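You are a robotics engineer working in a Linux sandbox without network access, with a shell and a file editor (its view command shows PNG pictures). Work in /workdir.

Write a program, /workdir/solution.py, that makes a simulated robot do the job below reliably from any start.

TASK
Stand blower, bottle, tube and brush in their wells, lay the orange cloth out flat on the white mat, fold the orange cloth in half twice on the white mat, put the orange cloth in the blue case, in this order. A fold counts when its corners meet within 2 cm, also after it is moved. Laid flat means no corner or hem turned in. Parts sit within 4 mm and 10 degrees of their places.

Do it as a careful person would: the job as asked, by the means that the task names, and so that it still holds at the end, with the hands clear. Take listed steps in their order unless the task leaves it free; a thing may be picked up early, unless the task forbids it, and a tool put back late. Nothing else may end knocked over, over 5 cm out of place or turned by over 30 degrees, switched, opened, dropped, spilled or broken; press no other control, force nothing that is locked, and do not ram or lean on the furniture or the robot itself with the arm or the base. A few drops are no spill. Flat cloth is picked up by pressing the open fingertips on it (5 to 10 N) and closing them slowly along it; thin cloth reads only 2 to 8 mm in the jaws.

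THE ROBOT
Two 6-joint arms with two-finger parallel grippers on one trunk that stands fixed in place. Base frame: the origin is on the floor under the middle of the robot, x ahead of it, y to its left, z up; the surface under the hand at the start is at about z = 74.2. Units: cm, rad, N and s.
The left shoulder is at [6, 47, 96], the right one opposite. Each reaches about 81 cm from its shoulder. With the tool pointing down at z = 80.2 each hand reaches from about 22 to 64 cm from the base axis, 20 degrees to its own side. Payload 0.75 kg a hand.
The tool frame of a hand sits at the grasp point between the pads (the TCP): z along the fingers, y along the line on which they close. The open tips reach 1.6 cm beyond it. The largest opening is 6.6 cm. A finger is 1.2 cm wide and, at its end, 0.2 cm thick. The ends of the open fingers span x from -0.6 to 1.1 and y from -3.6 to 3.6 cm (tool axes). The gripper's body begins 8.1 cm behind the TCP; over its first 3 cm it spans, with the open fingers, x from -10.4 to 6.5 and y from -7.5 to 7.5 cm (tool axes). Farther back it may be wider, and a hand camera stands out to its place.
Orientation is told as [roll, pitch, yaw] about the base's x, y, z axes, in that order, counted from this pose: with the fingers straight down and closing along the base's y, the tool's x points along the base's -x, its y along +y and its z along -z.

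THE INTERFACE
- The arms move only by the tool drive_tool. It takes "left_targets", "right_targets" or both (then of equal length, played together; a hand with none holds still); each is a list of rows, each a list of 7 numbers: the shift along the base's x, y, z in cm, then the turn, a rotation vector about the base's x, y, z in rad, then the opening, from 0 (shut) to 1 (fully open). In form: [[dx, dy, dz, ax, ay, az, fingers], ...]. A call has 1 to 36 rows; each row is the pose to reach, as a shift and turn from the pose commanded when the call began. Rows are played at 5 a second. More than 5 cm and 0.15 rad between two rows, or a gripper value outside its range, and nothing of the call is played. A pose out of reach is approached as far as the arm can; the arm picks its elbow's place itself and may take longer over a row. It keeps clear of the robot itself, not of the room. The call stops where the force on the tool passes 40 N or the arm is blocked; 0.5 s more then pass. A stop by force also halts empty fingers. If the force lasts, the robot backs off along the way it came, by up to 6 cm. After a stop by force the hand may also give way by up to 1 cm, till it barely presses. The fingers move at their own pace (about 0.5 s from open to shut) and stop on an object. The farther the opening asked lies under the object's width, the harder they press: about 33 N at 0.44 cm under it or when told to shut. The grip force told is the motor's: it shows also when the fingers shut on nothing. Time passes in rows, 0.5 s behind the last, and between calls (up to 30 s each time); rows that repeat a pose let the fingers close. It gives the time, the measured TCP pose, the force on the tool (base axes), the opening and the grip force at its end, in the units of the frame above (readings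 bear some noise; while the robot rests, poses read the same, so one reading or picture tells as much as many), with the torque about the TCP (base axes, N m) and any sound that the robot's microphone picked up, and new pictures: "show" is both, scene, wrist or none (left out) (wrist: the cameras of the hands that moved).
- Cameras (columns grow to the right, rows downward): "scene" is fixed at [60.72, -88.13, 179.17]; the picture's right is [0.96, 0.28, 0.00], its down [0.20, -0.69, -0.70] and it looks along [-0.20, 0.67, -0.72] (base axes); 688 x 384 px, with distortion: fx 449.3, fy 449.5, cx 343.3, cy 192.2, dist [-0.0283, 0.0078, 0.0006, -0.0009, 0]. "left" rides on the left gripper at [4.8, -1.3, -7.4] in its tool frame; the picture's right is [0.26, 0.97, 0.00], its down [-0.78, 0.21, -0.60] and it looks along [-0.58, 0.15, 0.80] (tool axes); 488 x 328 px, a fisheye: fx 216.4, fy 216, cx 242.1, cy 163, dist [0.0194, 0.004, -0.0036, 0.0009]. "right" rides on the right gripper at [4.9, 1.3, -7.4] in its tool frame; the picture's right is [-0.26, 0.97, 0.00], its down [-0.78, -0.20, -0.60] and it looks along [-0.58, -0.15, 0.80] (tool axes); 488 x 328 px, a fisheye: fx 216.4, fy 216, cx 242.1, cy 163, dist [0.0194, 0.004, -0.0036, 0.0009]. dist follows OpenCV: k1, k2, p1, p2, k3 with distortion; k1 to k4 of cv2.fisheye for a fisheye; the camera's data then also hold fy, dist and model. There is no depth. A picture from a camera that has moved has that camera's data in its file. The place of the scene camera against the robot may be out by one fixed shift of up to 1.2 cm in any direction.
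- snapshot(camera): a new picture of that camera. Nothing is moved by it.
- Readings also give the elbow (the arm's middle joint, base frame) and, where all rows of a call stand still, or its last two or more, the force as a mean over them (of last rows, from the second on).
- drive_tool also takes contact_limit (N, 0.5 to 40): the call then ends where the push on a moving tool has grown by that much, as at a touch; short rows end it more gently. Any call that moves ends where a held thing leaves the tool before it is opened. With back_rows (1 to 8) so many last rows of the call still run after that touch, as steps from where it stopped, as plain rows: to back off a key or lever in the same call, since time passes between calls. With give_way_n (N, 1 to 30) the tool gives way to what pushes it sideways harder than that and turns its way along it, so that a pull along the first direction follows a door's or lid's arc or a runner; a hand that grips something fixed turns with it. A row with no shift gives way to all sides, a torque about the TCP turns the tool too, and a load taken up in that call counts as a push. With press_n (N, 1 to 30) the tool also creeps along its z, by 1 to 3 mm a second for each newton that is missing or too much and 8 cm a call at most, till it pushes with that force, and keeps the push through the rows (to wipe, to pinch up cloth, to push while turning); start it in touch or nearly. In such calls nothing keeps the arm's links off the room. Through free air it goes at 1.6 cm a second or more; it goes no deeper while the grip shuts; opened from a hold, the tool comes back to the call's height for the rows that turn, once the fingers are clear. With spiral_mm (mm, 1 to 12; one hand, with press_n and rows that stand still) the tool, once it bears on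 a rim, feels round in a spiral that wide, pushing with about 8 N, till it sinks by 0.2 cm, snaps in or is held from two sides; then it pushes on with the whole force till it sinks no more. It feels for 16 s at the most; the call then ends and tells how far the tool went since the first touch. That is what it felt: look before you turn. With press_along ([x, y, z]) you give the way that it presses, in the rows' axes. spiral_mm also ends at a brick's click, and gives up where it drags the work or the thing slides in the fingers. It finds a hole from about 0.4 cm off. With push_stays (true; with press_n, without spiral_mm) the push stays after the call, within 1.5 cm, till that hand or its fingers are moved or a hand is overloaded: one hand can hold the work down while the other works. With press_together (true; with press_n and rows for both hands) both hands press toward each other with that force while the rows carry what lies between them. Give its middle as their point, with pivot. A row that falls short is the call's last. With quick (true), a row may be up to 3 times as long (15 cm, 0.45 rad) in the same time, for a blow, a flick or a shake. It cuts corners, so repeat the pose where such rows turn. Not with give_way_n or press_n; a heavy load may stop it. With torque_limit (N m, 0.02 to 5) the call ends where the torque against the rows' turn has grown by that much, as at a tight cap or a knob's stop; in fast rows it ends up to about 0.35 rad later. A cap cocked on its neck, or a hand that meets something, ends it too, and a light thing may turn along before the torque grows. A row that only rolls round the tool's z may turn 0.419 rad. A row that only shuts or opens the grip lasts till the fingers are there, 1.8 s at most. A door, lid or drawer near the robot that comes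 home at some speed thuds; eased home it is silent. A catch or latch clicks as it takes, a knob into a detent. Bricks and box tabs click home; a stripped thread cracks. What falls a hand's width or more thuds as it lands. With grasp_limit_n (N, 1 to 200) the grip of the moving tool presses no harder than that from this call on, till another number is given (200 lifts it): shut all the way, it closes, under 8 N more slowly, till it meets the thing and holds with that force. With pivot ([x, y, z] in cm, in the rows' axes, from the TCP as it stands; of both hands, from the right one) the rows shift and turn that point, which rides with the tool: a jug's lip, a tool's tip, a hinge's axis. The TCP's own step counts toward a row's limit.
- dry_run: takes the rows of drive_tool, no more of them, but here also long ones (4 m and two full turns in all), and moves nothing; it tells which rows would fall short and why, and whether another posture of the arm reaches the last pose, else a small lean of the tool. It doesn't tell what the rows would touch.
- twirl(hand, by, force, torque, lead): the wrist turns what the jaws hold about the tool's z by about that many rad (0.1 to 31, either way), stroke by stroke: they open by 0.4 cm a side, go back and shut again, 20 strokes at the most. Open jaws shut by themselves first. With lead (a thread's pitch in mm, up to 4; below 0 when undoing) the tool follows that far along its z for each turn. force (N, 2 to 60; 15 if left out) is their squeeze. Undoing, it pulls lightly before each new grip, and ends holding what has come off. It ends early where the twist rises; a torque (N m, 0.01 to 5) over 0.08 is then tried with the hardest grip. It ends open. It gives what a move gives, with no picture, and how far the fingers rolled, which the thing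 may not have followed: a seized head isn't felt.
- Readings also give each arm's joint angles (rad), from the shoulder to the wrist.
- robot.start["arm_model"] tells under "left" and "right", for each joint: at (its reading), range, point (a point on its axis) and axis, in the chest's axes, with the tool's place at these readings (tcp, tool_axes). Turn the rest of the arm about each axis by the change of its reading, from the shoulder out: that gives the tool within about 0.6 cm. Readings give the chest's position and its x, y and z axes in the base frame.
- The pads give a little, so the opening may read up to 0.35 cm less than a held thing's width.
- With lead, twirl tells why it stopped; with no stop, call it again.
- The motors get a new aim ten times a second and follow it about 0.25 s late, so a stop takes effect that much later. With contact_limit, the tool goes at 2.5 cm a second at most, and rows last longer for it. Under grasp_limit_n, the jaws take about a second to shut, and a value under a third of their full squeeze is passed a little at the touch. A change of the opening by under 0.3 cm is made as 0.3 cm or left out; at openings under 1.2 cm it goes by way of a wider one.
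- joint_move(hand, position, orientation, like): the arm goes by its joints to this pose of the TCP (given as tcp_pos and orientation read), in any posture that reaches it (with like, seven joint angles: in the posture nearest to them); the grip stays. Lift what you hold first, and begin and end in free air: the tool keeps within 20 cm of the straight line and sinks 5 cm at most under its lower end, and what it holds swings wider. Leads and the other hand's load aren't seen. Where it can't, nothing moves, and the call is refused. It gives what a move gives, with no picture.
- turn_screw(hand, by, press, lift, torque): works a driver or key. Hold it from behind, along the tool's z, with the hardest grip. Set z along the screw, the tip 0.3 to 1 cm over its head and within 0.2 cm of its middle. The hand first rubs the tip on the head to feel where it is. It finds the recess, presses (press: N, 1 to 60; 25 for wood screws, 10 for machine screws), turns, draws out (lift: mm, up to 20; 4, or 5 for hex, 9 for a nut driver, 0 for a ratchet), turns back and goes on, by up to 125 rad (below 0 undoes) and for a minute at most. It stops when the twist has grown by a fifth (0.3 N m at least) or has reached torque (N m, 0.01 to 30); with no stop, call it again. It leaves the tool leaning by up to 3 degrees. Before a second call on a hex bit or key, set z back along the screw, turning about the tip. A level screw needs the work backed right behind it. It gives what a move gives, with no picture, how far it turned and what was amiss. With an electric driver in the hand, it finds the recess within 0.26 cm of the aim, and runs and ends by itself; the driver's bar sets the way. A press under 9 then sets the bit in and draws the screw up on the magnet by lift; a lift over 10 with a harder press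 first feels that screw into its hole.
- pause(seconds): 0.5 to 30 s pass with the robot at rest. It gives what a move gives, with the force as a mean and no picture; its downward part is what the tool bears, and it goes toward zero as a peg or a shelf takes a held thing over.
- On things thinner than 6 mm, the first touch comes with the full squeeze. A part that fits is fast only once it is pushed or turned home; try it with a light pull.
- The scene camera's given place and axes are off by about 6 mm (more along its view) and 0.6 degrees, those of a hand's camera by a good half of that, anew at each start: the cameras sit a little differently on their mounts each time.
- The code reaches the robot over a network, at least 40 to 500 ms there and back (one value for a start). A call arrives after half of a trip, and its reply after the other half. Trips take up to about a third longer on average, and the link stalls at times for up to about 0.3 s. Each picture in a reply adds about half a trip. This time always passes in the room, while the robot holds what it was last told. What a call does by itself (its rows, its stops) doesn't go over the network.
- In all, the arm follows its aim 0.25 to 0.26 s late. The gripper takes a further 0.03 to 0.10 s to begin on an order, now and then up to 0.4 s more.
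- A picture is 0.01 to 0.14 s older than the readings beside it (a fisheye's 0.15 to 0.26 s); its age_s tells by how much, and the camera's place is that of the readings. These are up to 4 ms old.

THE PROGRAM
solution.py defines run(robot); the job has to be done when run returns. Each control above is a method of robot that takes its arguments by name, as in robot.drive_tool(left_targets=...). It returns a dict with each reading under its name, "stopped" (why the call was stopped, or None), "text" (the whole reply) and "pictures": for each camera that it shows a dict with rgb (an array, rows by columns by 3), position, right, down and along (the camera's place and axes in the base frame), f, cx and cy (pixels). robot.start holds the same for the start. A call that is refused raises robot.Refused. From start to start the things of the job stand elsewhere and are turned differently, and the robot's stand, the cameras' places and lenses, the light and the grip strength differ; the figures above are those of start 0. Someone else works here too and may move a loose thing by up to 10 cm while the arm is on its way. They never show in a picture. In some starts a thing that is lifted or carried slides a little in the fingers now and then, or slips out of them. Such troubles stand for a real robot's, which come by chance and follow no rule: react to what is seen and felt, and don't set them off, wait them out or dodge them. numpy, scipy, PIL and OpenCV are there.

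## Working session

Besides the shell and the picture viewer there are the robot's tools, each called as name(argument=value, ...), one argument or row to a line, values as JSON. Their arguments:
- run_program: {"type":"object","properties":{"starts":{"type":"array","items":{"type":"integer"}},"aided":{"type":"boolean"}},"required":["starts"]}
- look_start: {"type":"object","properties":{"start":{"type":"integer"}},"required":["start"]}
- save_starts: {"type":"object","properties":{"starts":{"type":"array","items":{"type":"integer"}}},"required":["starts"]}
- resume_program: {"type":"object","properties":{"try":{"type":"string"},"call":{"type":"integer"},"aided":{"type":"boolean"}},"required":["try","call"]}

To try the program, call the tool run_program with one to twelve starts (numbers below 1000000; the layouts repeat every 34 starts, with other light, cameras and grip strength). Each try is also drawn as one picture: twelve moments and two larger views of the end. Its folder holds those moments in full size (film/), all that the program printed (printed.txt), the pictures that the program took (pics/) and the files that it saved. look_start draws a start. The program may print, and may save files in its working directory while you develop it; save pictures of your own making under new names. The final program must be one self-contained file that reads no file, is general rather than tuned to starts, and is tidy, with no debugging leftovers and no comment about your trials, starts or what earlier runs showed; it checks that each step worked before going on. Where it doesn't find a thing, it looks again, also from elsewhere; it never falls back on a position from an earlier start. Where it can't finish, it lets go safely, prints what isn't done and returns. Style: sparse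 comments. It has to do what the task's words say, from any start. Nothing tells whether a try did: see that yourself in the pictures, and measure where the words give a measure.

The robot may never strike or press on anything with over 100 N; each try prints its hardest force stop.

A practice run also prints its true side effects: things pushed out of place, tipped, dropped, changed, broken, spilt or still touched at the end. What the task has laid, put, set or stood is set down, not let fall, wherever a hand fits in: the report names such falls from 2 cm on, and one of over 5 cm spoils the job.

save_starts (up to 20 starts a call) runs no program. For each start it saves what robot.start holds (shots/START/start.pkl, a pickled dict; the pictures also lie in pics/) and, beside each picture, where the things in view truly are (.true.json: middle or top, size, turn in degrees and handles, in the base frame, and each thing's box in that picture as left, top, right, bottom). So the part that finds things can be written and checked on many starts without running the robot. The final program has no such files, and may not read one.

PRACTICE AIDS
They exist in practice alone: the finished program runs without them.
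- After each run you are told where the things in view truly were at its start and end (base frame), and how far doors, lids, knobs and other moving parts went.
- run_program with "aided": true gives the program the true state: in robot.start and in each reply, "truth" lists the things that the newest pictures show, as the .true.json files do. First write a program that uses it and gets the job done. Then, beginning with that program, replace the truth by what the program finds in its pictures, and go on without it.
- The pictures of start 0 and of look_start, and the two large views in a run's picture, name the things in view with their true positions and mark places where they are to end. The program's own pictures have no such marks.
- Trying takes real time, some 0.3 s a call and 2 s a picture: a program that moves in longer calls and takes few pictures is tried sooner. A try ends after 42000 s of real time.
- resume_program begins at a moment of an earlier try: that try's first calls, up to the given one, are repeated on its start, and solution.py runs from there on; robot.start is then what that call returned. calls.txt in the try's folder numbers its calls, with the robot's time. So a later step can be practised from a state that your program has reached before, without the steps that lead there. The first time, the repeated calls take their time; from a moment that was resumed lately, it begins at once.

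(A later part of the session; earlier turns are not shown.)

```bash
cd /workdir; cat src/e_outline.py dev.py full.py cloth.py e41.py e43.py e44.py
```

```text
# ---------------------------------------------------------------- seeing cloth

SIDE = 29.8
# after no, one and two folds: least and most area, shortest and longest sides, deepest dent
SHAPES = ((815, 920, (28.0, 31.5), 1.0),
          (390, 470, ([13.2, 28, 13.2, 28], [15.9, 31, 15.9, 31]), 1.3),
          (180, 245, (12.8, 16.1), 1.5))


def warmth(rgb):
    return (rgb[..., 0] - rgb[..., 1]) / (rgb.sum(-1) + 20)


class Vertex:
    """A place where the outline turns sharply; it may be a corner of the cloth or only the end of a fold."""

    def __init__(self, outline, index):
        self.index = index
        self.point = outline.at(index)
        self.ways, self.runs, lines, bends = [], [], [], []
        for sense in (1, -1):
            points = outline.at(index + sense * np.arange(3, 14))
            way = np.linalg.svd(points - points.mean(0))[2][0]
            way *= np.sign(way @ (points[-1] - points[0]))
            self.ways.append(way)
            lines.append(points.mean(0))
            bends.append(np.abs(cross(way, points - points.mean(0))).max())
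            self.runs.append(outline.straight_run(index, sense))
        self.angle = np.arccos(np.clip(self.ways[0] @ self.ways[1], -1, 1))
        self.outward = -unit(self.ways[0] + self.ways[1])
        tip = lines[0] + self.ways[0] * cross(lines[1] - lines[0], self.ways[1]) / (cross(*self.ways) + 1e-6)
        self.blunt, self.bend = norm(tip - self.point), max(bends)
        self.score = np.exp(-((self.angle - np.pi / 2) / 0.3) ** 2 - (self.blunt / 0.8) ** 2 - (self.bend / 0.25) ** 2)


class Outline:
    """The outline of the cloth on the table, counterclockwise, as some pictures agree on it."""

    STEP = 0.25

    def __init__(self, views, centre):
        self.views = views
        self.grid = Grid(centre, 42, 0.14)
        cloth, bare = np.any([self.cover(view) for view in views], 0)
        mask = cv2.morphologyEx((cloth & ~bare).astype(np.uint8), cv2.MORPH_CLOSE, np.ones((3, 3)))
        contours = cv2.findContours(mask, cv2.RETR_EXTERNAL, cv2.CHAIN_APPROX_NONE)[0]
        self.area = max(map(cv2.contourArea, contours), default=0) * self.grid.step**2
        if self.area < 50:
            raise Lost("the cloth is not in sight")
        contour = max(contours, key=cv2.contourArea)
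        self.mask = cv2.drawContours(np.zeros_like(mask), [contour], -1, 1, -1) > 0
        self.centre = at_height(self.grid.xy[self.mask].mean(0), MAT_Z)
        self.whole = np.sum(ndimage.binary_dilation(self.mask, iterations=2) & ~cloth & ~bare) < 25
        points = ndimage.gaussian_filter1d(self.grid.origin + self.grid.step * contour[:, 0, ::-1], 1.2, axis=0, mode="wrap")
        if cross(points, np.roll(points, -1, 0)).sum() < 0:
            points = points[::-1]
        length = np.r_[0, np.cumsum(norm(np.diff(points, axis=0)))]
        self.points = at_height(np.c_[[np.interp(np.arange(0, length[-1], self.STEP), length, c) for c in points.T]].T, MAT_Z)
        ahead, behind = (unit(np.roll(self.points, shift, 0) - self.points) for shift in (-7, 7))
        sharpness = np.where(cross(ahead, behind) > 0, (ahead * behind).sum(1), -1)
        peaks = (sharpness > -0.8) & (sharpness == ndimage.maximum_filter1d(sharpness, 13, mode="wrap"))
        self.vertices = [Vertex(self, index) for index in np.flatnonzero(peaks)]

    def cover(self, view):
        """Where the picture shows cloth, and where it shows that there is none."""
        rgb = self.grid.draw(view, view.colours(), MAT_Z + 0.1)
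        warm = warmth(rgb) > 0.085
        return warm, ~warm & ((rgb.max(-1) > 85) | (greenness(rgb) > 0.06))

    def moved_in(self, view):
        return np.sum(ndimage.binary_erosion(self.mask, iterations=9) & self.cover(view)[1]) * self.grid.step**2 > 14

    def at(self, index):
        return self.points[index % len(self.points)]

    def straight_run(self, index, sense):
        """For how many steps from this point on the outline stays about straight."""
        points = self.at(index + sense * np.arange(int(SIDE / self.STEP) + 4))
        for count in range(8, len(points), 2):
            chord = points[count] - points[0]
            if np.abs(cross(unit(chord), points[:count] - points[0])).max() > 0.3 + 0.03 * norm(chord):
                break
        return count - 2

    def depth(self, points):
        """How far points lie inside the outline."""
        contour = self.points[:, :2].astype(np.float32)
        return np.array([cv2.pointPolygonTest(contour, (float(x), float(y)), True) for x, y, _ in np.atleast_2d(points)])

    def quad(self, yaw=0.0):
        """Where straight lines fitted to the four sides meet, counterclockwise from the near right."""
        corners = at_height(cv2.boxPoints(cv2.minAreaRect(self.points[:, :2].astype(np.float32))), MAT_Z)
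        middle = corners.mean(0)
        corners = np.array(sorted(corners, key=lambda corner: wrap(bearing(corner - middle) - yaw)))
        for _ in range(2):
            lines = []
            for a, b in zip(corners, np.roll(corners, -1, 0)):
                share, inside = (self.points - a) @ (b - a) / norm(b - a) ** 2, cross(unit(b - a), self.points - a)
                near = self.points[(np.abs(share - 0.5) < 0.42) & (inside < 4)]
                if len(near) < 8:
                    return corners
                fit = cv2.fitLine(near[:, :2].astype(np.float32), cv2.DIST_L1, 0, 0.01, 0.01).ravel()
                lines.append((at_height(fit[2:], MAT_Z), at_height(fit[:2], 0.0)))
            corners = np.array([p + u * cross(q - p, v) / (cross(u, v) + 1e-6) for (p, u), (q, v) in zip(lines[-1:] + lines, lines)])
        return corners

    def sides(self):
        """The lengths of the right, far, left and near side."""
        return norm(np.roll(self.quad(), -1, 0) - self.quad())

    def yaw(self):
        near_right, far_right, far_left, near_left = self.quad()
        return bearing(far_right + far_left - near_right - near_left)

    def dents(self):
        """How far the outline falls short of its four corners, and of its sides at the most."""
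        corners = self.quad()
        along = np.vstack([np.linspace(a, b, 21)[2:-2] for a, b in zip(corners, np.roll(corners, -1, 0))])
        return -self.depth(corners), -self.depth(along).min()

    def is_folded(self, times):
        """Whether this is the outline of the whole cloth, a half or a quarter of it, with nothing turned in or standing out."""
        least, most, (short, long), dent = SHAPES[times]
        sides, (corners, along) = self.sides(), self.dents()
        return (self.whole and least < self.area < most and corners.max() < dent and along < dent + 0.3
                and np.all(sides > short) and np.all(sides < long))


import pickle, time, os, glob
np.set_printoptions(suppress=True, linewidth=200, precision=2)
def state_of(c):
    d={k:v for k,v in c.__dict__.items() if k not in ('robot','left','right','arms','reading','holder','outline','packed')}; d['npacked']=[i.name for i in c.packed]
    a=[{k:v for k,v in arm.__dict__.items() if k not in ('rig','sightings','finger_edges')} for arm in c.arms]
    return d,a,{k:v for k,v in c.reading.items() if k!='pictures'}
class U(pickle.Unpickler):
    def find_class(self,m,n):
        return globals()[n] if n in globals() and isinstance(globals()[n],type) else super().find_class(m,n)
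def plain(o):
    if isinstance(o,dict): return {k:plain(v) for k,v in o.items()}
    if isinstance(o,(list,tuple)): return type(o)(plain(v) for v in o)
    if type(o).__module__==__name__: return {'__cls':type(o).__name__,**plain(o.__dict__)}
    return o
def unplain(o):
    if isinstance(o,dict):
        d={k:unplain(v) for k,v in o.items()}
        if '__cls' in d:
            x=object.__new__(globals()[d.pop('__cls')]); x.__dict__.update(d); return x
        return d
    if isinstance(o,(list,tuple)): return type(o)(unplain(v) for v in o)
    return o
def dump(o,name): pickle.dump(plain(o),open(name+'.pkl','wb'))
def load(name): return unplain(pickle.load(open(name if name.endswith('.pkl') else name+'.pkl','rb')))
def checkpoint(c,name):
    dump(state_of(c),name); print('CHECKPOINT',name,'t',c.reading['t'],flush=True)
def restore(cls,robot,name):
    d,a,rd=load(name)
    c=object.__new__(cls); c.__dict__.update(d); c.robot=robot
    c.reading={**rd,**(robot.start if robot else {})}
    c.arms=[]
    for x in a:
        arm=object.__new__(Arm); arm.__dict__.update(x); arm.rig=c; arm.sightings=[]; arm.finger_edges=None; c.arms.append(arm)
    c.arms=tuple(c.arms); c.left,c.right=c.arms
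    c.packed=[i for i in c.items if i.name in d.get('npacked',[p.name for p in d.get('packed',[])])]; c.holder=c.outline=None; c.cloth_state='x'
    if len(c.packed)==4: c.heap=c.heap[:0]
    return c
def truth(c,name):
    return next((t for t in c.reading.get('truth',[]) if name in t['name']),None)
def sheet(ims,name,cols=3,scale=1):
    ims=[np.nan_to_num(i).clip(0,255).astype(np.uint8) for i in ims]
    ims=[cv2.cvtColor(i,8) if i.ndim==2 else i for i in ims]
    H=max(i.shape[0] for i in ims); W=max(i.shape[1] for i in ims)
    ims=[cv2.copyMakeBorder(i,0,H-i.shape[0],0,W-i.shape[1],0) for i in ims]
    while len(ims)%cols: ims.append(ims[0]*0)
    im=np.vstack([np.hstack(ims[i:i+cols]) for i in range(0,len(ims),cols)])
    if scale!=1: im=cv2.resize(im,None,fx=scale,fy=scale,interpolation=cv2.INTER_AREA if scale<1 else cv2.INTER_CUBIC)
    cv2.imwrite(name,im[:,:,::-1])
def log(*a):
    print(*[str(x).replace('np.float64','').replace('array','') if not isinstance(x,float) else round(x,2) for x in a],file=open('log.txt','a'),flush=True)
def ct(c):
    t=truth(c,'cloth')
    return t and f"own {t['own_corners']} open {t['lies_open']} top {t['top_z']}"
class Exp:
    def __init__(s,robot,name):
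        s.c=c=restore(Job if 'Job' in globals() else Folder,robot,name); c.__dict__.setdefault('misses',0); c.wary=True; c.laid=None; s.ims=[]; s.t=time.time()
        for a in c.arms: a.grip=1.0 if a.opening>6.3 else 0.0 if a.opening<1 else a.opening/6.6
    def snap(s,*a,tag=''):
        c=s.c
        for x in a:
            v=c.scene() if x is None else c.look(x); im=v.rgb
            if x is None:
                u=v.project(c.mat.point(0,0,12)).astype(int); x0=int(np.clip(u[0]-122,0,688-244)); y0=int(np.clip(u[1]-82,0,384-164))
                im=cv2.resize(im[y0:y0+164,x0:x0+244],None,fx=2,fy=2,interpolation=cv2.INTER_CUBIC)
            im=im.copy(); cv2.putText(im,f'{len(s.ims)} {tag}',(5,20),0,.6,(255,255,0),2); s.ims.append(im)
        log(len(s.ims)-1,tag,c.reading['t'],round(time.time()-s.t),ct(c),c.left.opening,c.right.opening)
        sheet(s.ims,'sheet.png',4,.8)
        return v
    def own(s): return np.array(truth(s.c,'cloth')['own_corners'])
def pinch(c,goals,width=4.0,force=4,z=MAT_Z,hover=6,rows=6):
    def at(a,h):
        p,R=goals[a]; return at_height(p,z+h)-R@TIP,R
    c.move({a:[at(a,hover)] for a in goals},{a:width/6.6 for a in goals})
    c.move({a:[at(a,0.8)] for a in goals},step=1.5); c.settle({a:at(a,0.8) for a in goals},.2,1)
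    for a in goals:
        for k in range(4):
            z0=a.tip[2]
            r=c.call('drive_tool',**{a.name+'_targets':[[0]*6+[a.grip]]*5},press_n=force,press_along=[0,0,-1])
            log('  pressed',a.tip,r[a.name+'_contact_force'],r['stopped'],r['t'])
            if z0-a.tip[2]<0.08 and k or a.tip[2]<z+.35: break
        r=c.call('drive_tool',**{a.name+'_targets':[[0]*6+[float(g)] for g in np.r_[np.linspace(a.grip,0,rows+1)[1:],0]]},press_n=force,press_along=[0,0,-1])
        a.grip=0; a.play[1:3]=1
        log('  closed',a.tip,r[a.name+'_contact_force'],r['stopped'],a.opening,r['t'],ct(c))
def held(c,x,z,half,turn,y=0):
    # turn: +45deg = far corner bisector, 0 = along x, -45deg = near corner bisector
    return {a:(c.mat.point(x,y+a.side*half,z),(0 if a.side>0 else np.pi)+a.side*turn) for a in c.arms}
def run2(c,*ws,**k): return c.trace({a:[w[a] for w in ws] for a in c.arms},**k)
def forces(c): return c.reading['left_contact_force'],c.reading['right_contact_force']
def lay(e,near=-15.5):
    c=e.c; L,R=c.arms
    c.move({a:[(a.pose[0]+6*UP,a.pose[1])] for a in c.arms})
    h=min(10,norm(L.tip-R.tip)/2)
    run2(c,held(c,-2,22,h,.2),held(c,0,33,9.5,0))
    run2(c,held(c,0,33,10.7,0),step=.4)
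    r=run2(c,held(c,0,33,16,0),contact_limit=5,step=.4)
    d=norm(L.tip-R.tip); log('stretch',r,d,forces(c)); h=d/2-.5
    run2(c,held(c,6,33,h,0)); e.snap(None); log(forces(c))
    r=run2(c,held(c,near+30,30,h,0),held(c,near+27,25.5,h,0),held(c,near+14,13,h,-.2),held(c,near+3,3,h,-.7),held(c,near,.8,h,-.78),step=2)
    log(r,forces(c),L.tip,R.tip); e.snap(None,L,R)
    c.fingers({L:.3,R:.3},3); e.snap(L,R)
    run2(c,held(c,near-3,.8,h+3,-.78),held(c,near-3,8,h+3,-.78),step=1)
    c.move({a:[(c.mat.point(-10,a.side*14,24),attitude(-a.side*.9,-.1))] for a in c.arms},{L:1,R:1}); e.snap(None,L,R)
def reach_pinch(c,a,p,yaw):
    for t in np.arange(0,.9,.1):
        A=attitude(yaw,t)
        if a.inverse(at_height(p,MAT_Z-.5)-A@TIP+1.5*heading(yaw),A) is not None: log('tilt',t); return p,A
def pinch2(c,goals,force=4,z=MAT_Z,rows=7,keep=1.0):
    # goals: arm -> (outer finger point, outward bearing, closing bearing, width)
    def at(a,h):
        p,out,cl,w=goals[a]; return at_height(p-keep*w/2*heading(out),z+h),cl
    def pose(a,h):
        p,cl=at(a,h); yaw=cl-np.pi/2
        for t in np.arange(0,.9,.05):
            A=attitude(yaw,t); wr=at(a,0)[0]-A@TIP-20*A[:,2]
            if norm(wr-a.shoulder)<EASY_REACH: break
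        return p-A@TIP,A
    c.move({a:[pose(a,6)] for a in goals},{a:goals[a][3]/6.6 for a in goals})
    c.move({a:[pose(a,0.8)] for a in goals},step=1.5); c.settle({a:pose(a,0.8) for a in goals},.15,2)
    log(' aim',[a.tip-at(a,.8)[0] for a in goals])
    for k in range(4):
        z0={a:a.tip[2] for a in goals}
        r=c.call('drive_tool',**{a.name+'_targets':[[0]*6+[a.grip]]*5 for a in goals},press_n=force,press_along=[0,0,-1])
        log('  pressed',[a.tip-at(a,0)[0] for a in goals],forces(c),r['stopped'],r['t'])
        if all(z0[a]-a.tip[2]<0.08 and k or a.tip[2]<z+.35 for a in goals): break
    r=c.call('drive_tool',**{a.name+'_targets':[[*map(float,-keep*s*goals[a][3]/2*heading(goals[a][1])),0,0,0,float(a.grip*(1-s))] for s in np.r_[np.linspace(0,1,rows+1)[1:],1]] for a in goals},press_n=force,press_along=[0,0,-1])
    for a in goals: a.grip=0; a.play[1:3]=1
    log('  closed',[a.tip for a in goals],forces(c),r['stopped'],[a.opening for a in goals],r['t'],ct(c))
def overview(e,tag=''):
    c=e.c
    c.move({a:[(c.mat.point(-10,a.side*15,24),attitude(-a.side*.9,-.1))] for a in c.arms},{a:1 for a in c.arms}); e.snap(None,*c.arms,tag=tag)
def slope(a): return np.degrees(a.pose[1][2,1])
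def press(c,arms,rows,force):
    return c.call('drive_tool',**{a.name+'_targets':rows[a] for a in arms},press_n=force,press_along=[0,0,-1])
def pinch3(c,a,p,cl,w,force=4,bias=0,fix=True,rows=7):
    def pose(h):
        A=attitude(cl-np.pi/2); A=rot(A[:,0]*-np.radians(bias))@A; return at_height(p,MAT_Z+h)-A@TIP,A
< truncated lines 267-377 >
...inch({arm:g})
    return g
def close(c,arm,p,tag,swings=(0,),h=13):
    for sw in swings:
        pose=c.viewpoint(arm,p,h,sw,.45,.3)
        if pose is None: continue
        c.rise(arm,82); c.go(arm,pose,grip=1.0,step=3,rest=2); v=c.look(arm); u=v.project(p).astype(int)
        im=cv2.copyMakeBorder(v.rgb,100,100,100,100,0)[u[1]:u[1]+200,u[0]:u[0]+200]; im=cv2.resize(im,(488,488),interpolation=cv2.INTER_CUBIC)
        cv2.putText(im,tag,(5,20),0,.6,(0,0,255),2); SNAPS.append(im); sheet(SNAPS,"sheet.png",5,.65)
def stroke(c,lines,press=2,closing=None,w=0.0,rate=.6):
    grips={}
    for a,(p,q) in lines.items():
        for flip in (0,np.pi):
            g=Grip(p,bearing(q-p)+flip,w)
            if abs(c.twist(a,p,g.closing))<1.9 and c.can_take(a,g): grips[a]=g; break
    log('stroke gap',len(grips)==2 and hands_gap(*[g.pose for g in grips.values()]))
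    c.touch_down(grips,press); n=int(max(norm(q-p) for p,q in lines.values())/rate)
    st=c.bear_down({a:[((q-p)*s,a.grip) for s in np.r_[np.linspace(0,1,n+1)[1:],1]] for a,(p,q) in lines.items()},press)
    log(' stroked',st,[(a.tip-lines[a][1],a.force) for a in lines],ct(c))
    c.move({a:[(a.pose[0]+6*UP,a.pose[1])] for a in lines},step=1.5)
def corners_log(c,tag):
    log(tag,ct(c),'pairs',pairs(c),[a.opening for a in c.arms])
def cc(c):
    t=truth(c,'cloth'); return np.array(t['own_corners'])+getattr(c,'off',0)
def eye(c,arm,p,yaw,dist=9,h=3.5,lean=.75):
    R=attitude(yaw,lean); tip=at_height(p-dist*heading(yaw),MAT_Z+h); pose=(tip-R@TIP,R)
    c.go(arm,(pose[0]+8*UP,R),pose,grip=1.0,step=3)
def edge_trial(c,arm,edge,inward,f,slope,press=5,gap=1.0,lift=7,flip=False,lean=np.zeros(3),squeeze=200):
    w=f+gap; s=-1 if flip else 1
    g=Grip(edge+(f-w/2)*inward,bearing(s*inward),w,w/2*inward,lean,s*slope); assert c.can_take(arm,g)
    o0=cc(c); c.pinch({arm:g},press,squeeze,0.0); o1=cc(c); a=arm.opening; snap(c,f'f{f} s{slope}',arm)
    c.trace({arm:[(arm.tip+lift*UP+.3*lift*inward,g.closing)]},step=1.2,leans={arm:lean}); o2=cc(c)
    log('EDGE',arm.name,'f',f,'slope',slope,'F',press,'open',a,arm.opening,c.reading[arm.name+'_grasp_force'],'\n   z',o2[:,2]-MAT_Z,'moved',(o1-o0)@inward,'from tip',norm(o2-arm.tip),pairs(c)); snap(c,'up',arm)
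    c.trace({arm:[(g.point+g.drift+.6*UP,g.closing)]},step=1.2,leans={arm:lean})
    c.release({arm:-(f+1)*inward},{arm:lean}); corners_log(c,'  back')
def prows(c,arm,poses,grips,press=None):
    # rows as relative tool poses from the present one
    p0,R0=arm.pose
    rows=[[*map(float,p-p0),*map(float,rotvec(R@R0.T)),float(g)] for (p,R),g in zip(poses,grips)]
    k=dict(press_n=press,press_along=[0,0,-1]) if press else {}
    arm.grip=grips[-1]
    return c.call('drive_tool',**{arm.name+'_targets':rows},grasp_limit_n=200,**k)['stopped']
def finger_pose(point,R,sign,w):
    # pose with the finger on the side sign of tool y at point
    return point-R@(TIP+[0,sign*w/2,0]),R
def grip_trial(c,arm,kind,edge,inward,flip,idx,f=4,slope=.05,press=5,lift=7,push=3):
    s=-1 if flip else 1; o0=cc(c); cl=bearing(s*inward); ax=np.cross(inward,UP)
    if kind=='edge':
        w=min(6.6,f+1); g=Grip(edge+(f-w/2)*inward,cl,w,w/2*inward,slope=s*slope); assert c.can_take(arm,g); c.pinch({arm:g},press,200,0.0)
    if kind=='top':
        w=f; g=Grip(edge+(.8+w/2)*inward,cl,w,w/2*inward,slope=s*slope); assert c.can_take(arm,g); c.pinch({arm:g},press,200,0.0); f=f+.8
    if kind=='arc':
        w=f+1; g=Grip(edge+(f-w/2)*inward,cl,w,w/2*inward,slope=s*slope); assert c.can_take(arm,g); c.touch_down({arm:g},press)
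        c.bear_down({arm:[(x/2*inward,(w-x)/6.6) for x in (.6,1.2,1.7,1.7)]},press); w-=1.7
        p,R=arm.pose; inner=p+R@(TIP+[0,s*w/2,0]); sh=np.r_[np.linspace(0,1,7)[1:],1]
        prows(c,arm,[finger_pose(inner,rot(-ax*min(.5,x))@R,s,w*(1-x)) for x in sh],list((1-sh)*w/6.6),press)
    if kind=='scoop':
        w=4.0; R=rot(ax*slope)@attitude(cl-np.pi/2); low=at_height(edge-1.2*inward,MAT_Z)
        c.take_turn(arm); c.go(arm,finger_pose(low+8*UP,R,-s,w),finger_pose(low+.6*UP,R,-s,w),grip=w/6.6); c.land([arm],press)
        log('  landed',arm.pose[0]+arm.pose[1]@(TIP+[0,-s*w/2,0])-low,arm.force)
        c.bear_down({arm:[(x*inward,arm.grip) for x in np.linspace(0,1.2+push,9)[1:]]},press); snap(c,'in',arm); log('  in',cc(c)[idx]-o0[idx])
        p,R=arm.pose; outer=p+R@(TIP+[0,-s*w/2,0]); sh=np.r_[np.linspace(0,1,7)[1:],1]
        prows(c,arm,[finger_pose(outer,rot(-ax*x*.3)@R,-s,w*(1-x)) for x in sh],list((1-sh)*w/6.6),press); f=push
    o1=cc(c); a=arm.opening; snap(c,f'{kind} f{f} s{slope}',arm)
    c.trace({arm:[(arm.tip+lift*UP+.3*lift*inward,cl)]},step=1.2); o2=cc(c)
    log('TRY',kind,arm.name,'f',f,'slope',slope,'F',press,'open',a,arm.opening,c.reading[arm.name+'_grasp_force'],'z',o2[idx,2]-MAT_Z,'moved',(o1-o0)[idx]@inward,'from tip',norm(o2-arm.tip)[idx],'pair',norm(o2[idx[0]]-o2[idx[1]]))
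    c.trace({arm:[(at_height(edge+f*inward,MAT_Z+.6),cl)]},step=1.2)
    c.release({arm:-(f+1)*inward}); log('    back',(cc(c)-o0)[idx].ravel())
class Still:
    def moved_in(s,v): return False
def left_end(c): o=cc(c); return at_height([o[[1,2],0].max()+2,o[[1,2],1].max()],MAT_Z),np.array([0,-1,0.]),True,[1,2]
def right_hem(c): o=cc(c); return at_height([o[[0,3],0].min(),o[[0,3],1].max()+2],MAT_Z),np.array([1,0,0.]),False,[0,3]
def rel(c,tag):
    if not truth(c,'cloth'): return log(tag,[(a.opening,c.reading[a.name+'_grasp_force']) for a in c.arms if a.opening<1.5])
    o=cc(c); m=o.mean(0); p=pairs(c)
    log(tag,'mid',m[:2],' '.join(f'{i}:({a:.1f} {b:.1f} {z:.1f})' for i,(a,b,z) in enumerate(np.c_[(o-m)[:,:2],o[:,2]-MAT_Z])),'pairs',p,[(a.opening,c.reading[a.name+'_grasp_force']) for a in c.arms if a.opening<1.5],'top',truth(c,'cloth')['top_z'])
def big(c,tag,arm):
    im=c.look(arm).rgb[10:260,100:400]; im=cv2.resize(im,None,fx=1.05,fy=1.05,interpolation=cv2.INTER_CUBIC); cv2.putText(im,tag,(5,20),0,.6,(0,0,255),2); SNAPS.append(im); sheet(SNAPS,'sheet.png',5,1)
def snap(c,tag,*arms):
    v=c.scene(); t=truth(c,'cloth'); p=np.array(t['centre']) if t else c.cloth_at
    u=v.project(p).astype(int); im=cv2.copyMakeBorder(v.rgb,100,100,100,100,0)[u[1]+40:u[1]+150,u[0]+35:u[0]+165]
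    im=cv2.resize(im,(315,262),interpolation=cv2.INTER_CUBIC); cv2.putText(im,f'{len(NOTES)} {tag}',(5,20),0,.6,(255,255,0),2); SNAPS.append(im); sheet(SNAPS,"sheet.png",5,1)
    for a in arms: big(c,tag,a)
def two(c,o,hem=2.0,fold=1.2,lean=.45,flip=0,end=1.0,press=9,back=.5,shift=0,low=2.0):
    nr,fr,fl,nl=q=o.quad(); L,R=c.arms
    u=unit(fr+fl-nr-nl); v=np.cross(UP,u); near,far=(nr+nl)/2+shift*v,(fr+fl)/2+shift*v
    G={R:Grip(near+hem*u,bearing(v)+flip*np.pi,6.5,lean=lean*u),L:Grip(far-fold*u,bearing(v),6.5)}
    assert all(c.can_take(a,g) for a,g in G.items())
    log('gap',hands_gap(G[L].pose,G[R].pose),[g.pose[1][:,2] for g in G.values()])
    c.pinch(G,press,200,0); rel(c,'pinch'); snap(c,'pinch',R)
    m=(G[L].point+G[R].point)/2; P={a:m+.98*(g.point-m) for a,g in G.items()}; e=end-m[1]
    def go(*w,b=0,**k): c.draw({a:[(P[a]+y*v+z*UP,g.closing) for y,z in w] for a,g in G.items()},step=1.5,leans={R:lean*u+b*v},**k)
    go((0,8)); rel(c,'up'); snap(c,'up',R)
    go((3,15),(e+17,15.5),rest=4); rel(c,'hang'); snap(c,'hang',R)
    go((e+15.5,12.5),(e+11,9.5),(e+4,4.5)); rel(c,'low')
    go((e,low),b=back); rel(c,'down'); snap(c,'down',R)
    c.release({R:-3*v+2.5*UP,L:-3*v+2.5*UP},{R:lean*u+back*v}); rel(c,'free')
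    c.cloth_at=m+(e+5)*v
    return seen(c,27)
def one(c,o,hem=3.0,shift=0,press=9,top=16,end=-13.5,start=4):
    nr,fr,fl,nl=q=o.quad(); L,R=c.arms
    u=unit(fr+fl-nr-nl); v=np.cross(UP,u); m=(nr+nl)/2+hem*u+shift*v
    g=Grip(m,bearing(v),6.5); assert c.can_take(R,g)
    c.pinch({R:g},press,200,0); rel(c,'pinch'); log(R.tip); snap(c,'pinch',R)
    def go(*w,lean=0,**k): c.draw({R:[(m+y*v+z*UP,g.closing) for y,z in w]},step=1.5,leans={R:lean*v},**k)
    go((0,8),(start,top+4),rest=4); rel(c,'hang'); snap(c,'hang',R)
    go((start-1,top+2),(start-5,top-4),(start-10,8.5),(end+3.5,5)); rel(c,'low'); snap(c,'low')
    go((end,2),lean=.5); rel(c,'down'); snap(c,'down',R)
    c.release({R:-3*v+2.5*UP},{R:.5*v}); rel(c,'free')
    return seen(c,27)
def tiny(c,tag,arm,n=8):
    im=c.look(arm).rgb[40:230,150:340]; im=cv2.resize(im,(197,197),interpolation=cv2.INTER_AREA); cv2.putText(im,tag,(3,14),0,.45,(0,0,255),1); SNAPS.append(im); sheet(SNAPS,'sheet.png',n,1)
def stages(c,arm,point,closing,w=6.5,press=9,rows=2,drift=0,marks=(5.5,4.5,3.5,2.5,1.3,0),slope=0,tag=''):
    v=heading(closing); g=Grip(point,closing,w,drift*w/2*v,slope=slope); assert c.can_take(arm,g)
    c.touch_down({arm:g},press); o0=cc(c); a=w; tr=[]
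    for b in marks:
        sh=np.r_[np.linspace(0,1,rows+1)[1:],1]
        st=c.bear_down({arm:[(s*(a-b)/w*g.drift,(a+(b-a)*s)/6.6) for s in sh]},press,grasp_limit_n=200); a=b
        tr.append(f'{arm.opening:.1f}/{arm.tip[2]-MAT_Z:.2f}/{arm.force[2]:.0f}:'+','.join(f'{x:.1f}' for x in ((cc(c)-o0)[:,1]))); tiny(c,f'{tag} {b}',arm)
    c.call('pause',seconds=1.0); op=arm.opening; o1=cc(c)
    c.trace({arm:[(arm.tip+6*UP,closing)]},step=1.2); o2=cc(c); tiny(c,f'{op} up',arm)
    log('STAGES',tag,'w',w,'F',press,'rows',rows,'open',op,arm.opening,'up',(o2-o0)[:,1],'\n    ',' '.join(tr))
    c.trace({arm:[(g.point+g.drift+.8*UP,closing)]},step=1.2); c.unpinch({arm:g}); tiny(c,'after',arm); log('    back',(cc(c)-o0)[:,:2].ravel())
import json,fcntl
def popq():
    with open('/workdir/queue.json','r+') as f:
        fcntl.flock(f,fcntl.LOCK_EX); q=json.load(f); v=q.pop(0); f.seek(0); f.truncate(); json.dump(q,f)
    return v
def gather(c,arm,g,press,stop,rise,rows=5):
    c.touch_down({arm:g},press); o0=cc(c)
    sh=np.r_[np.linspace(0,1,rows+1)[1:],1]
    c.bear_down({arm:[(np.zeros(3),(g.width+(stop-g.width)*s)/6.6) for s in sh]},press,grasp_limit_n=200)
    log(' half',arm.opening,arm.tip[2]-MAT_Z,arm.force,(cc(c)-o0)[:,1])
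    if stop>0:
        if rise:
            c.trace({arm:[(arm.tip+rise*UP,g.closing)]},step=1); log(' risen',arm.tip[2]-MAT_Z,arm.force,(cc(c)-o0)[:,1])
        c.fingers({arm:0.0},rows=2)
    c.call('pause',seconds=1.0)
    log(' shut',arm.opening,arm.tip[2]-MAT_Z,arm.force,(cc(c)-o0)[:,1]); tiny(c,f'shut {arm.opening}',arm)
    return o0
def topview(c,arm,p,tag,n=8):
    v=c.look_at(arm,p,24); g=Grid(p,13,26/196); im=np.nan_to_num(g.draw(v,v.rgb.astype(np.float32),MAT_Z+.3)).clip(0,255).astype(np.uint8)[::-1,::-1].copy()
    SNAPS.append(im); sheet(SNAPS,'sheet.png',n,1)
def wide(c,tag,arm,n=6):
    im=c.look(arm).rgb[0:250,90:400]; im=cv2.resize(im,(260,210),interpolation=cv2.INTER_AREA); cv2.putText(im,tag,(3,14),0,.45,(0,0,255),1); SNAPS.append(im); sheet(SNAPS,'sheet.png',n,1)
def snap(c,tag,*arms):
    v=c.scene(); t=truth(c,'cloth'); p=np.array(t['centre']) if t else c.cloth_at
    u=v.project(p).astype(int); im=cv2.copyMakeBorder(v.rgb,100,100,100,100,0)[u[1]+45:u[1]+150,u[0]+35:u[0]+165]
    im=cv2.resize(im,(260,210),interpolation=cv2.INTER_CUBIC); cv2.putText(im,f'{len(NOTES)} {tag}',(5,20),0,.6,(255,255,0),2); SNAPS.append(im); sheet(SNAPS,"sheet.png",6,1)
    for a in arms: wide(c,tag,a)
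V={}
def side(c,arm,p,tag,yaw=-np.pi/2,n=6,dist=6,h=4):
    eye(c,arm,p,yaw,dist,h,.6); c.call('pause',seconds=.5); v=c.look(arm); u=v.project(p).astype(int)
    im=cv2.copyMakeBorder(v.rgb,150,150,150,150,0)[u[1]+150-45:u[1]+150+65,u[0]+150-95:u[0]+150+95]; im=cv2.resize(im[::-1,::-1],(260,150),interpolation=cv2.INTER_CUBIC)
    cv2.putText(im,tag,(3,14),0,.45,(0,0,255),1); SNAPS.append(im); sheet(SNAPS,'sheet.png',n,1); rel(c,tag)
    c.go(arm,(arm.pose[0]+7*UP,arm.pose[1]),step=3)
def hands(c,tag,n=6):
    for a in c.arms:
        im=c.look(a).rgb[40:240,120:370][::-1,::-1]; im=cv2.resize(im,(260,210),interpolation=cv2.INTER_CUBIC); cv2.putText(im,a.name[0]+' '+tag,(3,14),0,.45,(0,0,255),1); SNAPS.append(im)
    sheet(SNAPS,'sheet.png',n,1)
def top(c,tag,h=37,half=20):
    o=c.see_cloth(h); log('   shape',o.sides(),*o.dents()); rel(c,tag); SNAPS.append(draw_note(NOTES[-1],0,210,half,o,label=tag)); sheet(SNAPS,'sheet.png',6); return o
ROUNDS=18
def run(robot):
    def body(c):
        try:
            c.calibrate(); c.calibrated=1; c.pack_items()
            c.park(*c.arms); checkpoint(c,'packed'); log('CALL',c.ncalls)
            c.pack_cloth(); c.park(*c.arms); log('DONE',c.reading['t'],c.ncalls)
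        except Trouble as e:
            log('FAILED',traceback.format_exc()[-500:]); print('FAILED',e); c.let_go_of_all()
    record(Job,robot,body)
def run(robot):
    e=Exp(robot,'/workdir/runs/NAME/packed')
    def body(c):
        c.pack_cloth(); c.park(*c.arms); log('DONE',c.reading['t'],c.ncalls)
    record(e.c,robot,body)
def run(robot):
    e=Exp(robot,'/workdir/runs/029_start3/packed'); V.update(popq()); log('SEEN 0 VARIANT',V)
    def show(c):
        o=seen(c,27); SNAPS.append(draw_note(NOTES[-1],0,210,14,o)); sheet(SNAPS,'sheet.png',6); return o
    def body(c):
        c.cloth_at=c.mat.point(2,0); c.first_fold(c.see_cloth()); ol=c.see_cloth(32); rel(c,'half')
        c.second_fold(ol); rel(c,'free'); o=show(c); c.stow(o); rel(c,'stowed'); show(c)
    record(e.c,robot,body)
def hem(c,o,far,flip):
    a,b=[max(o.vertices,key=lambda v:(v.point-o.centre)@[far,s,0]) for s in (1,-1)]
    g,t,way=c.lay_plan(o,a,b); c.lay(g,t,way*flip,True); return top(c,'flip' if flip<0 else 'laid')
def tuck(c,o,far):
    q=o.quad(); ends=(q[2],q[1]) if far>0 else (q[3],q[0]); G={}
    for a,e in zip(c.arms[:1],ends): G[a]=next(g for f in (0,np.pi) if c.can_take(a,g:=Grip(e+[-far*3,-a.side*6.5,0],np.pi/2+f,5,np.array([0,-a.side*2.5,0]))))
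    G=dict(list(G.items())[:1]); c.pinch(G,6)
    c.draw({a:[(g.point+g.drift+[far*x,a.side*y,z],g.closing) for x,y,z in ((-3,-2,7),(-3,-3,3.5),(0,0,1.2))] for a,g in G.items()},step=1.2)
    c.fingers(dict.fromkeys(G,.4),grasp_limit_n=200); c.lift_off(G); return top(c,'tuck')
def run(robot):
    e=Exp(robot,'/workdir/runs/029_start3/packed'); V.update(popq()); log('SEEN 0 VARIANT',V)
    def body(c):
        c.cloth_at=c.mat.point(2,0); o=c.see_cloth(); far=V['far']
        o=tuck(c,o,-far); c.smooth(o); o=top(c,'smooth')
        o=hem(c,o,far,-1); c.smooth(o,[far]); o=top(c,'smooth')
        o=hem(c,o,far,1); c.smooth(o); o=top(c,'smooth'); c.square_up(o); top(c,'square')
    record(e.c,robot,body)
def HOOK(c,tag):
    if tag=='down': hands(c,tag); rel(c,'down')
def run(robot):
    e=Exp(robot,'/workdir/runs/029_start3/packed'); V.update(popq()); log('SEEN 0 VARIANT',V); log('VAR',V)
    def body(c):
        c.cloth_at=c.mat.point(2,0); o=c.see_cloth()
        for far,l,r in V['seq']:
            V.update(left=l,right=r)
            a,b=[max(o.vertices,key=lambda v:(v.point-o.centre)@[far,s,0]) for s in (1,-1)]
            g,t,way=c.lay_plan(o,a,b); log('lay',far,l,r,[x.rank for x in g.values()])
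            try: c.lay(g,t,way,True)
            except Lost as ex: log('LOST',ex); c.drop_safely()
            o=top(c,'laid')
    record(e.c,robot,body)
```

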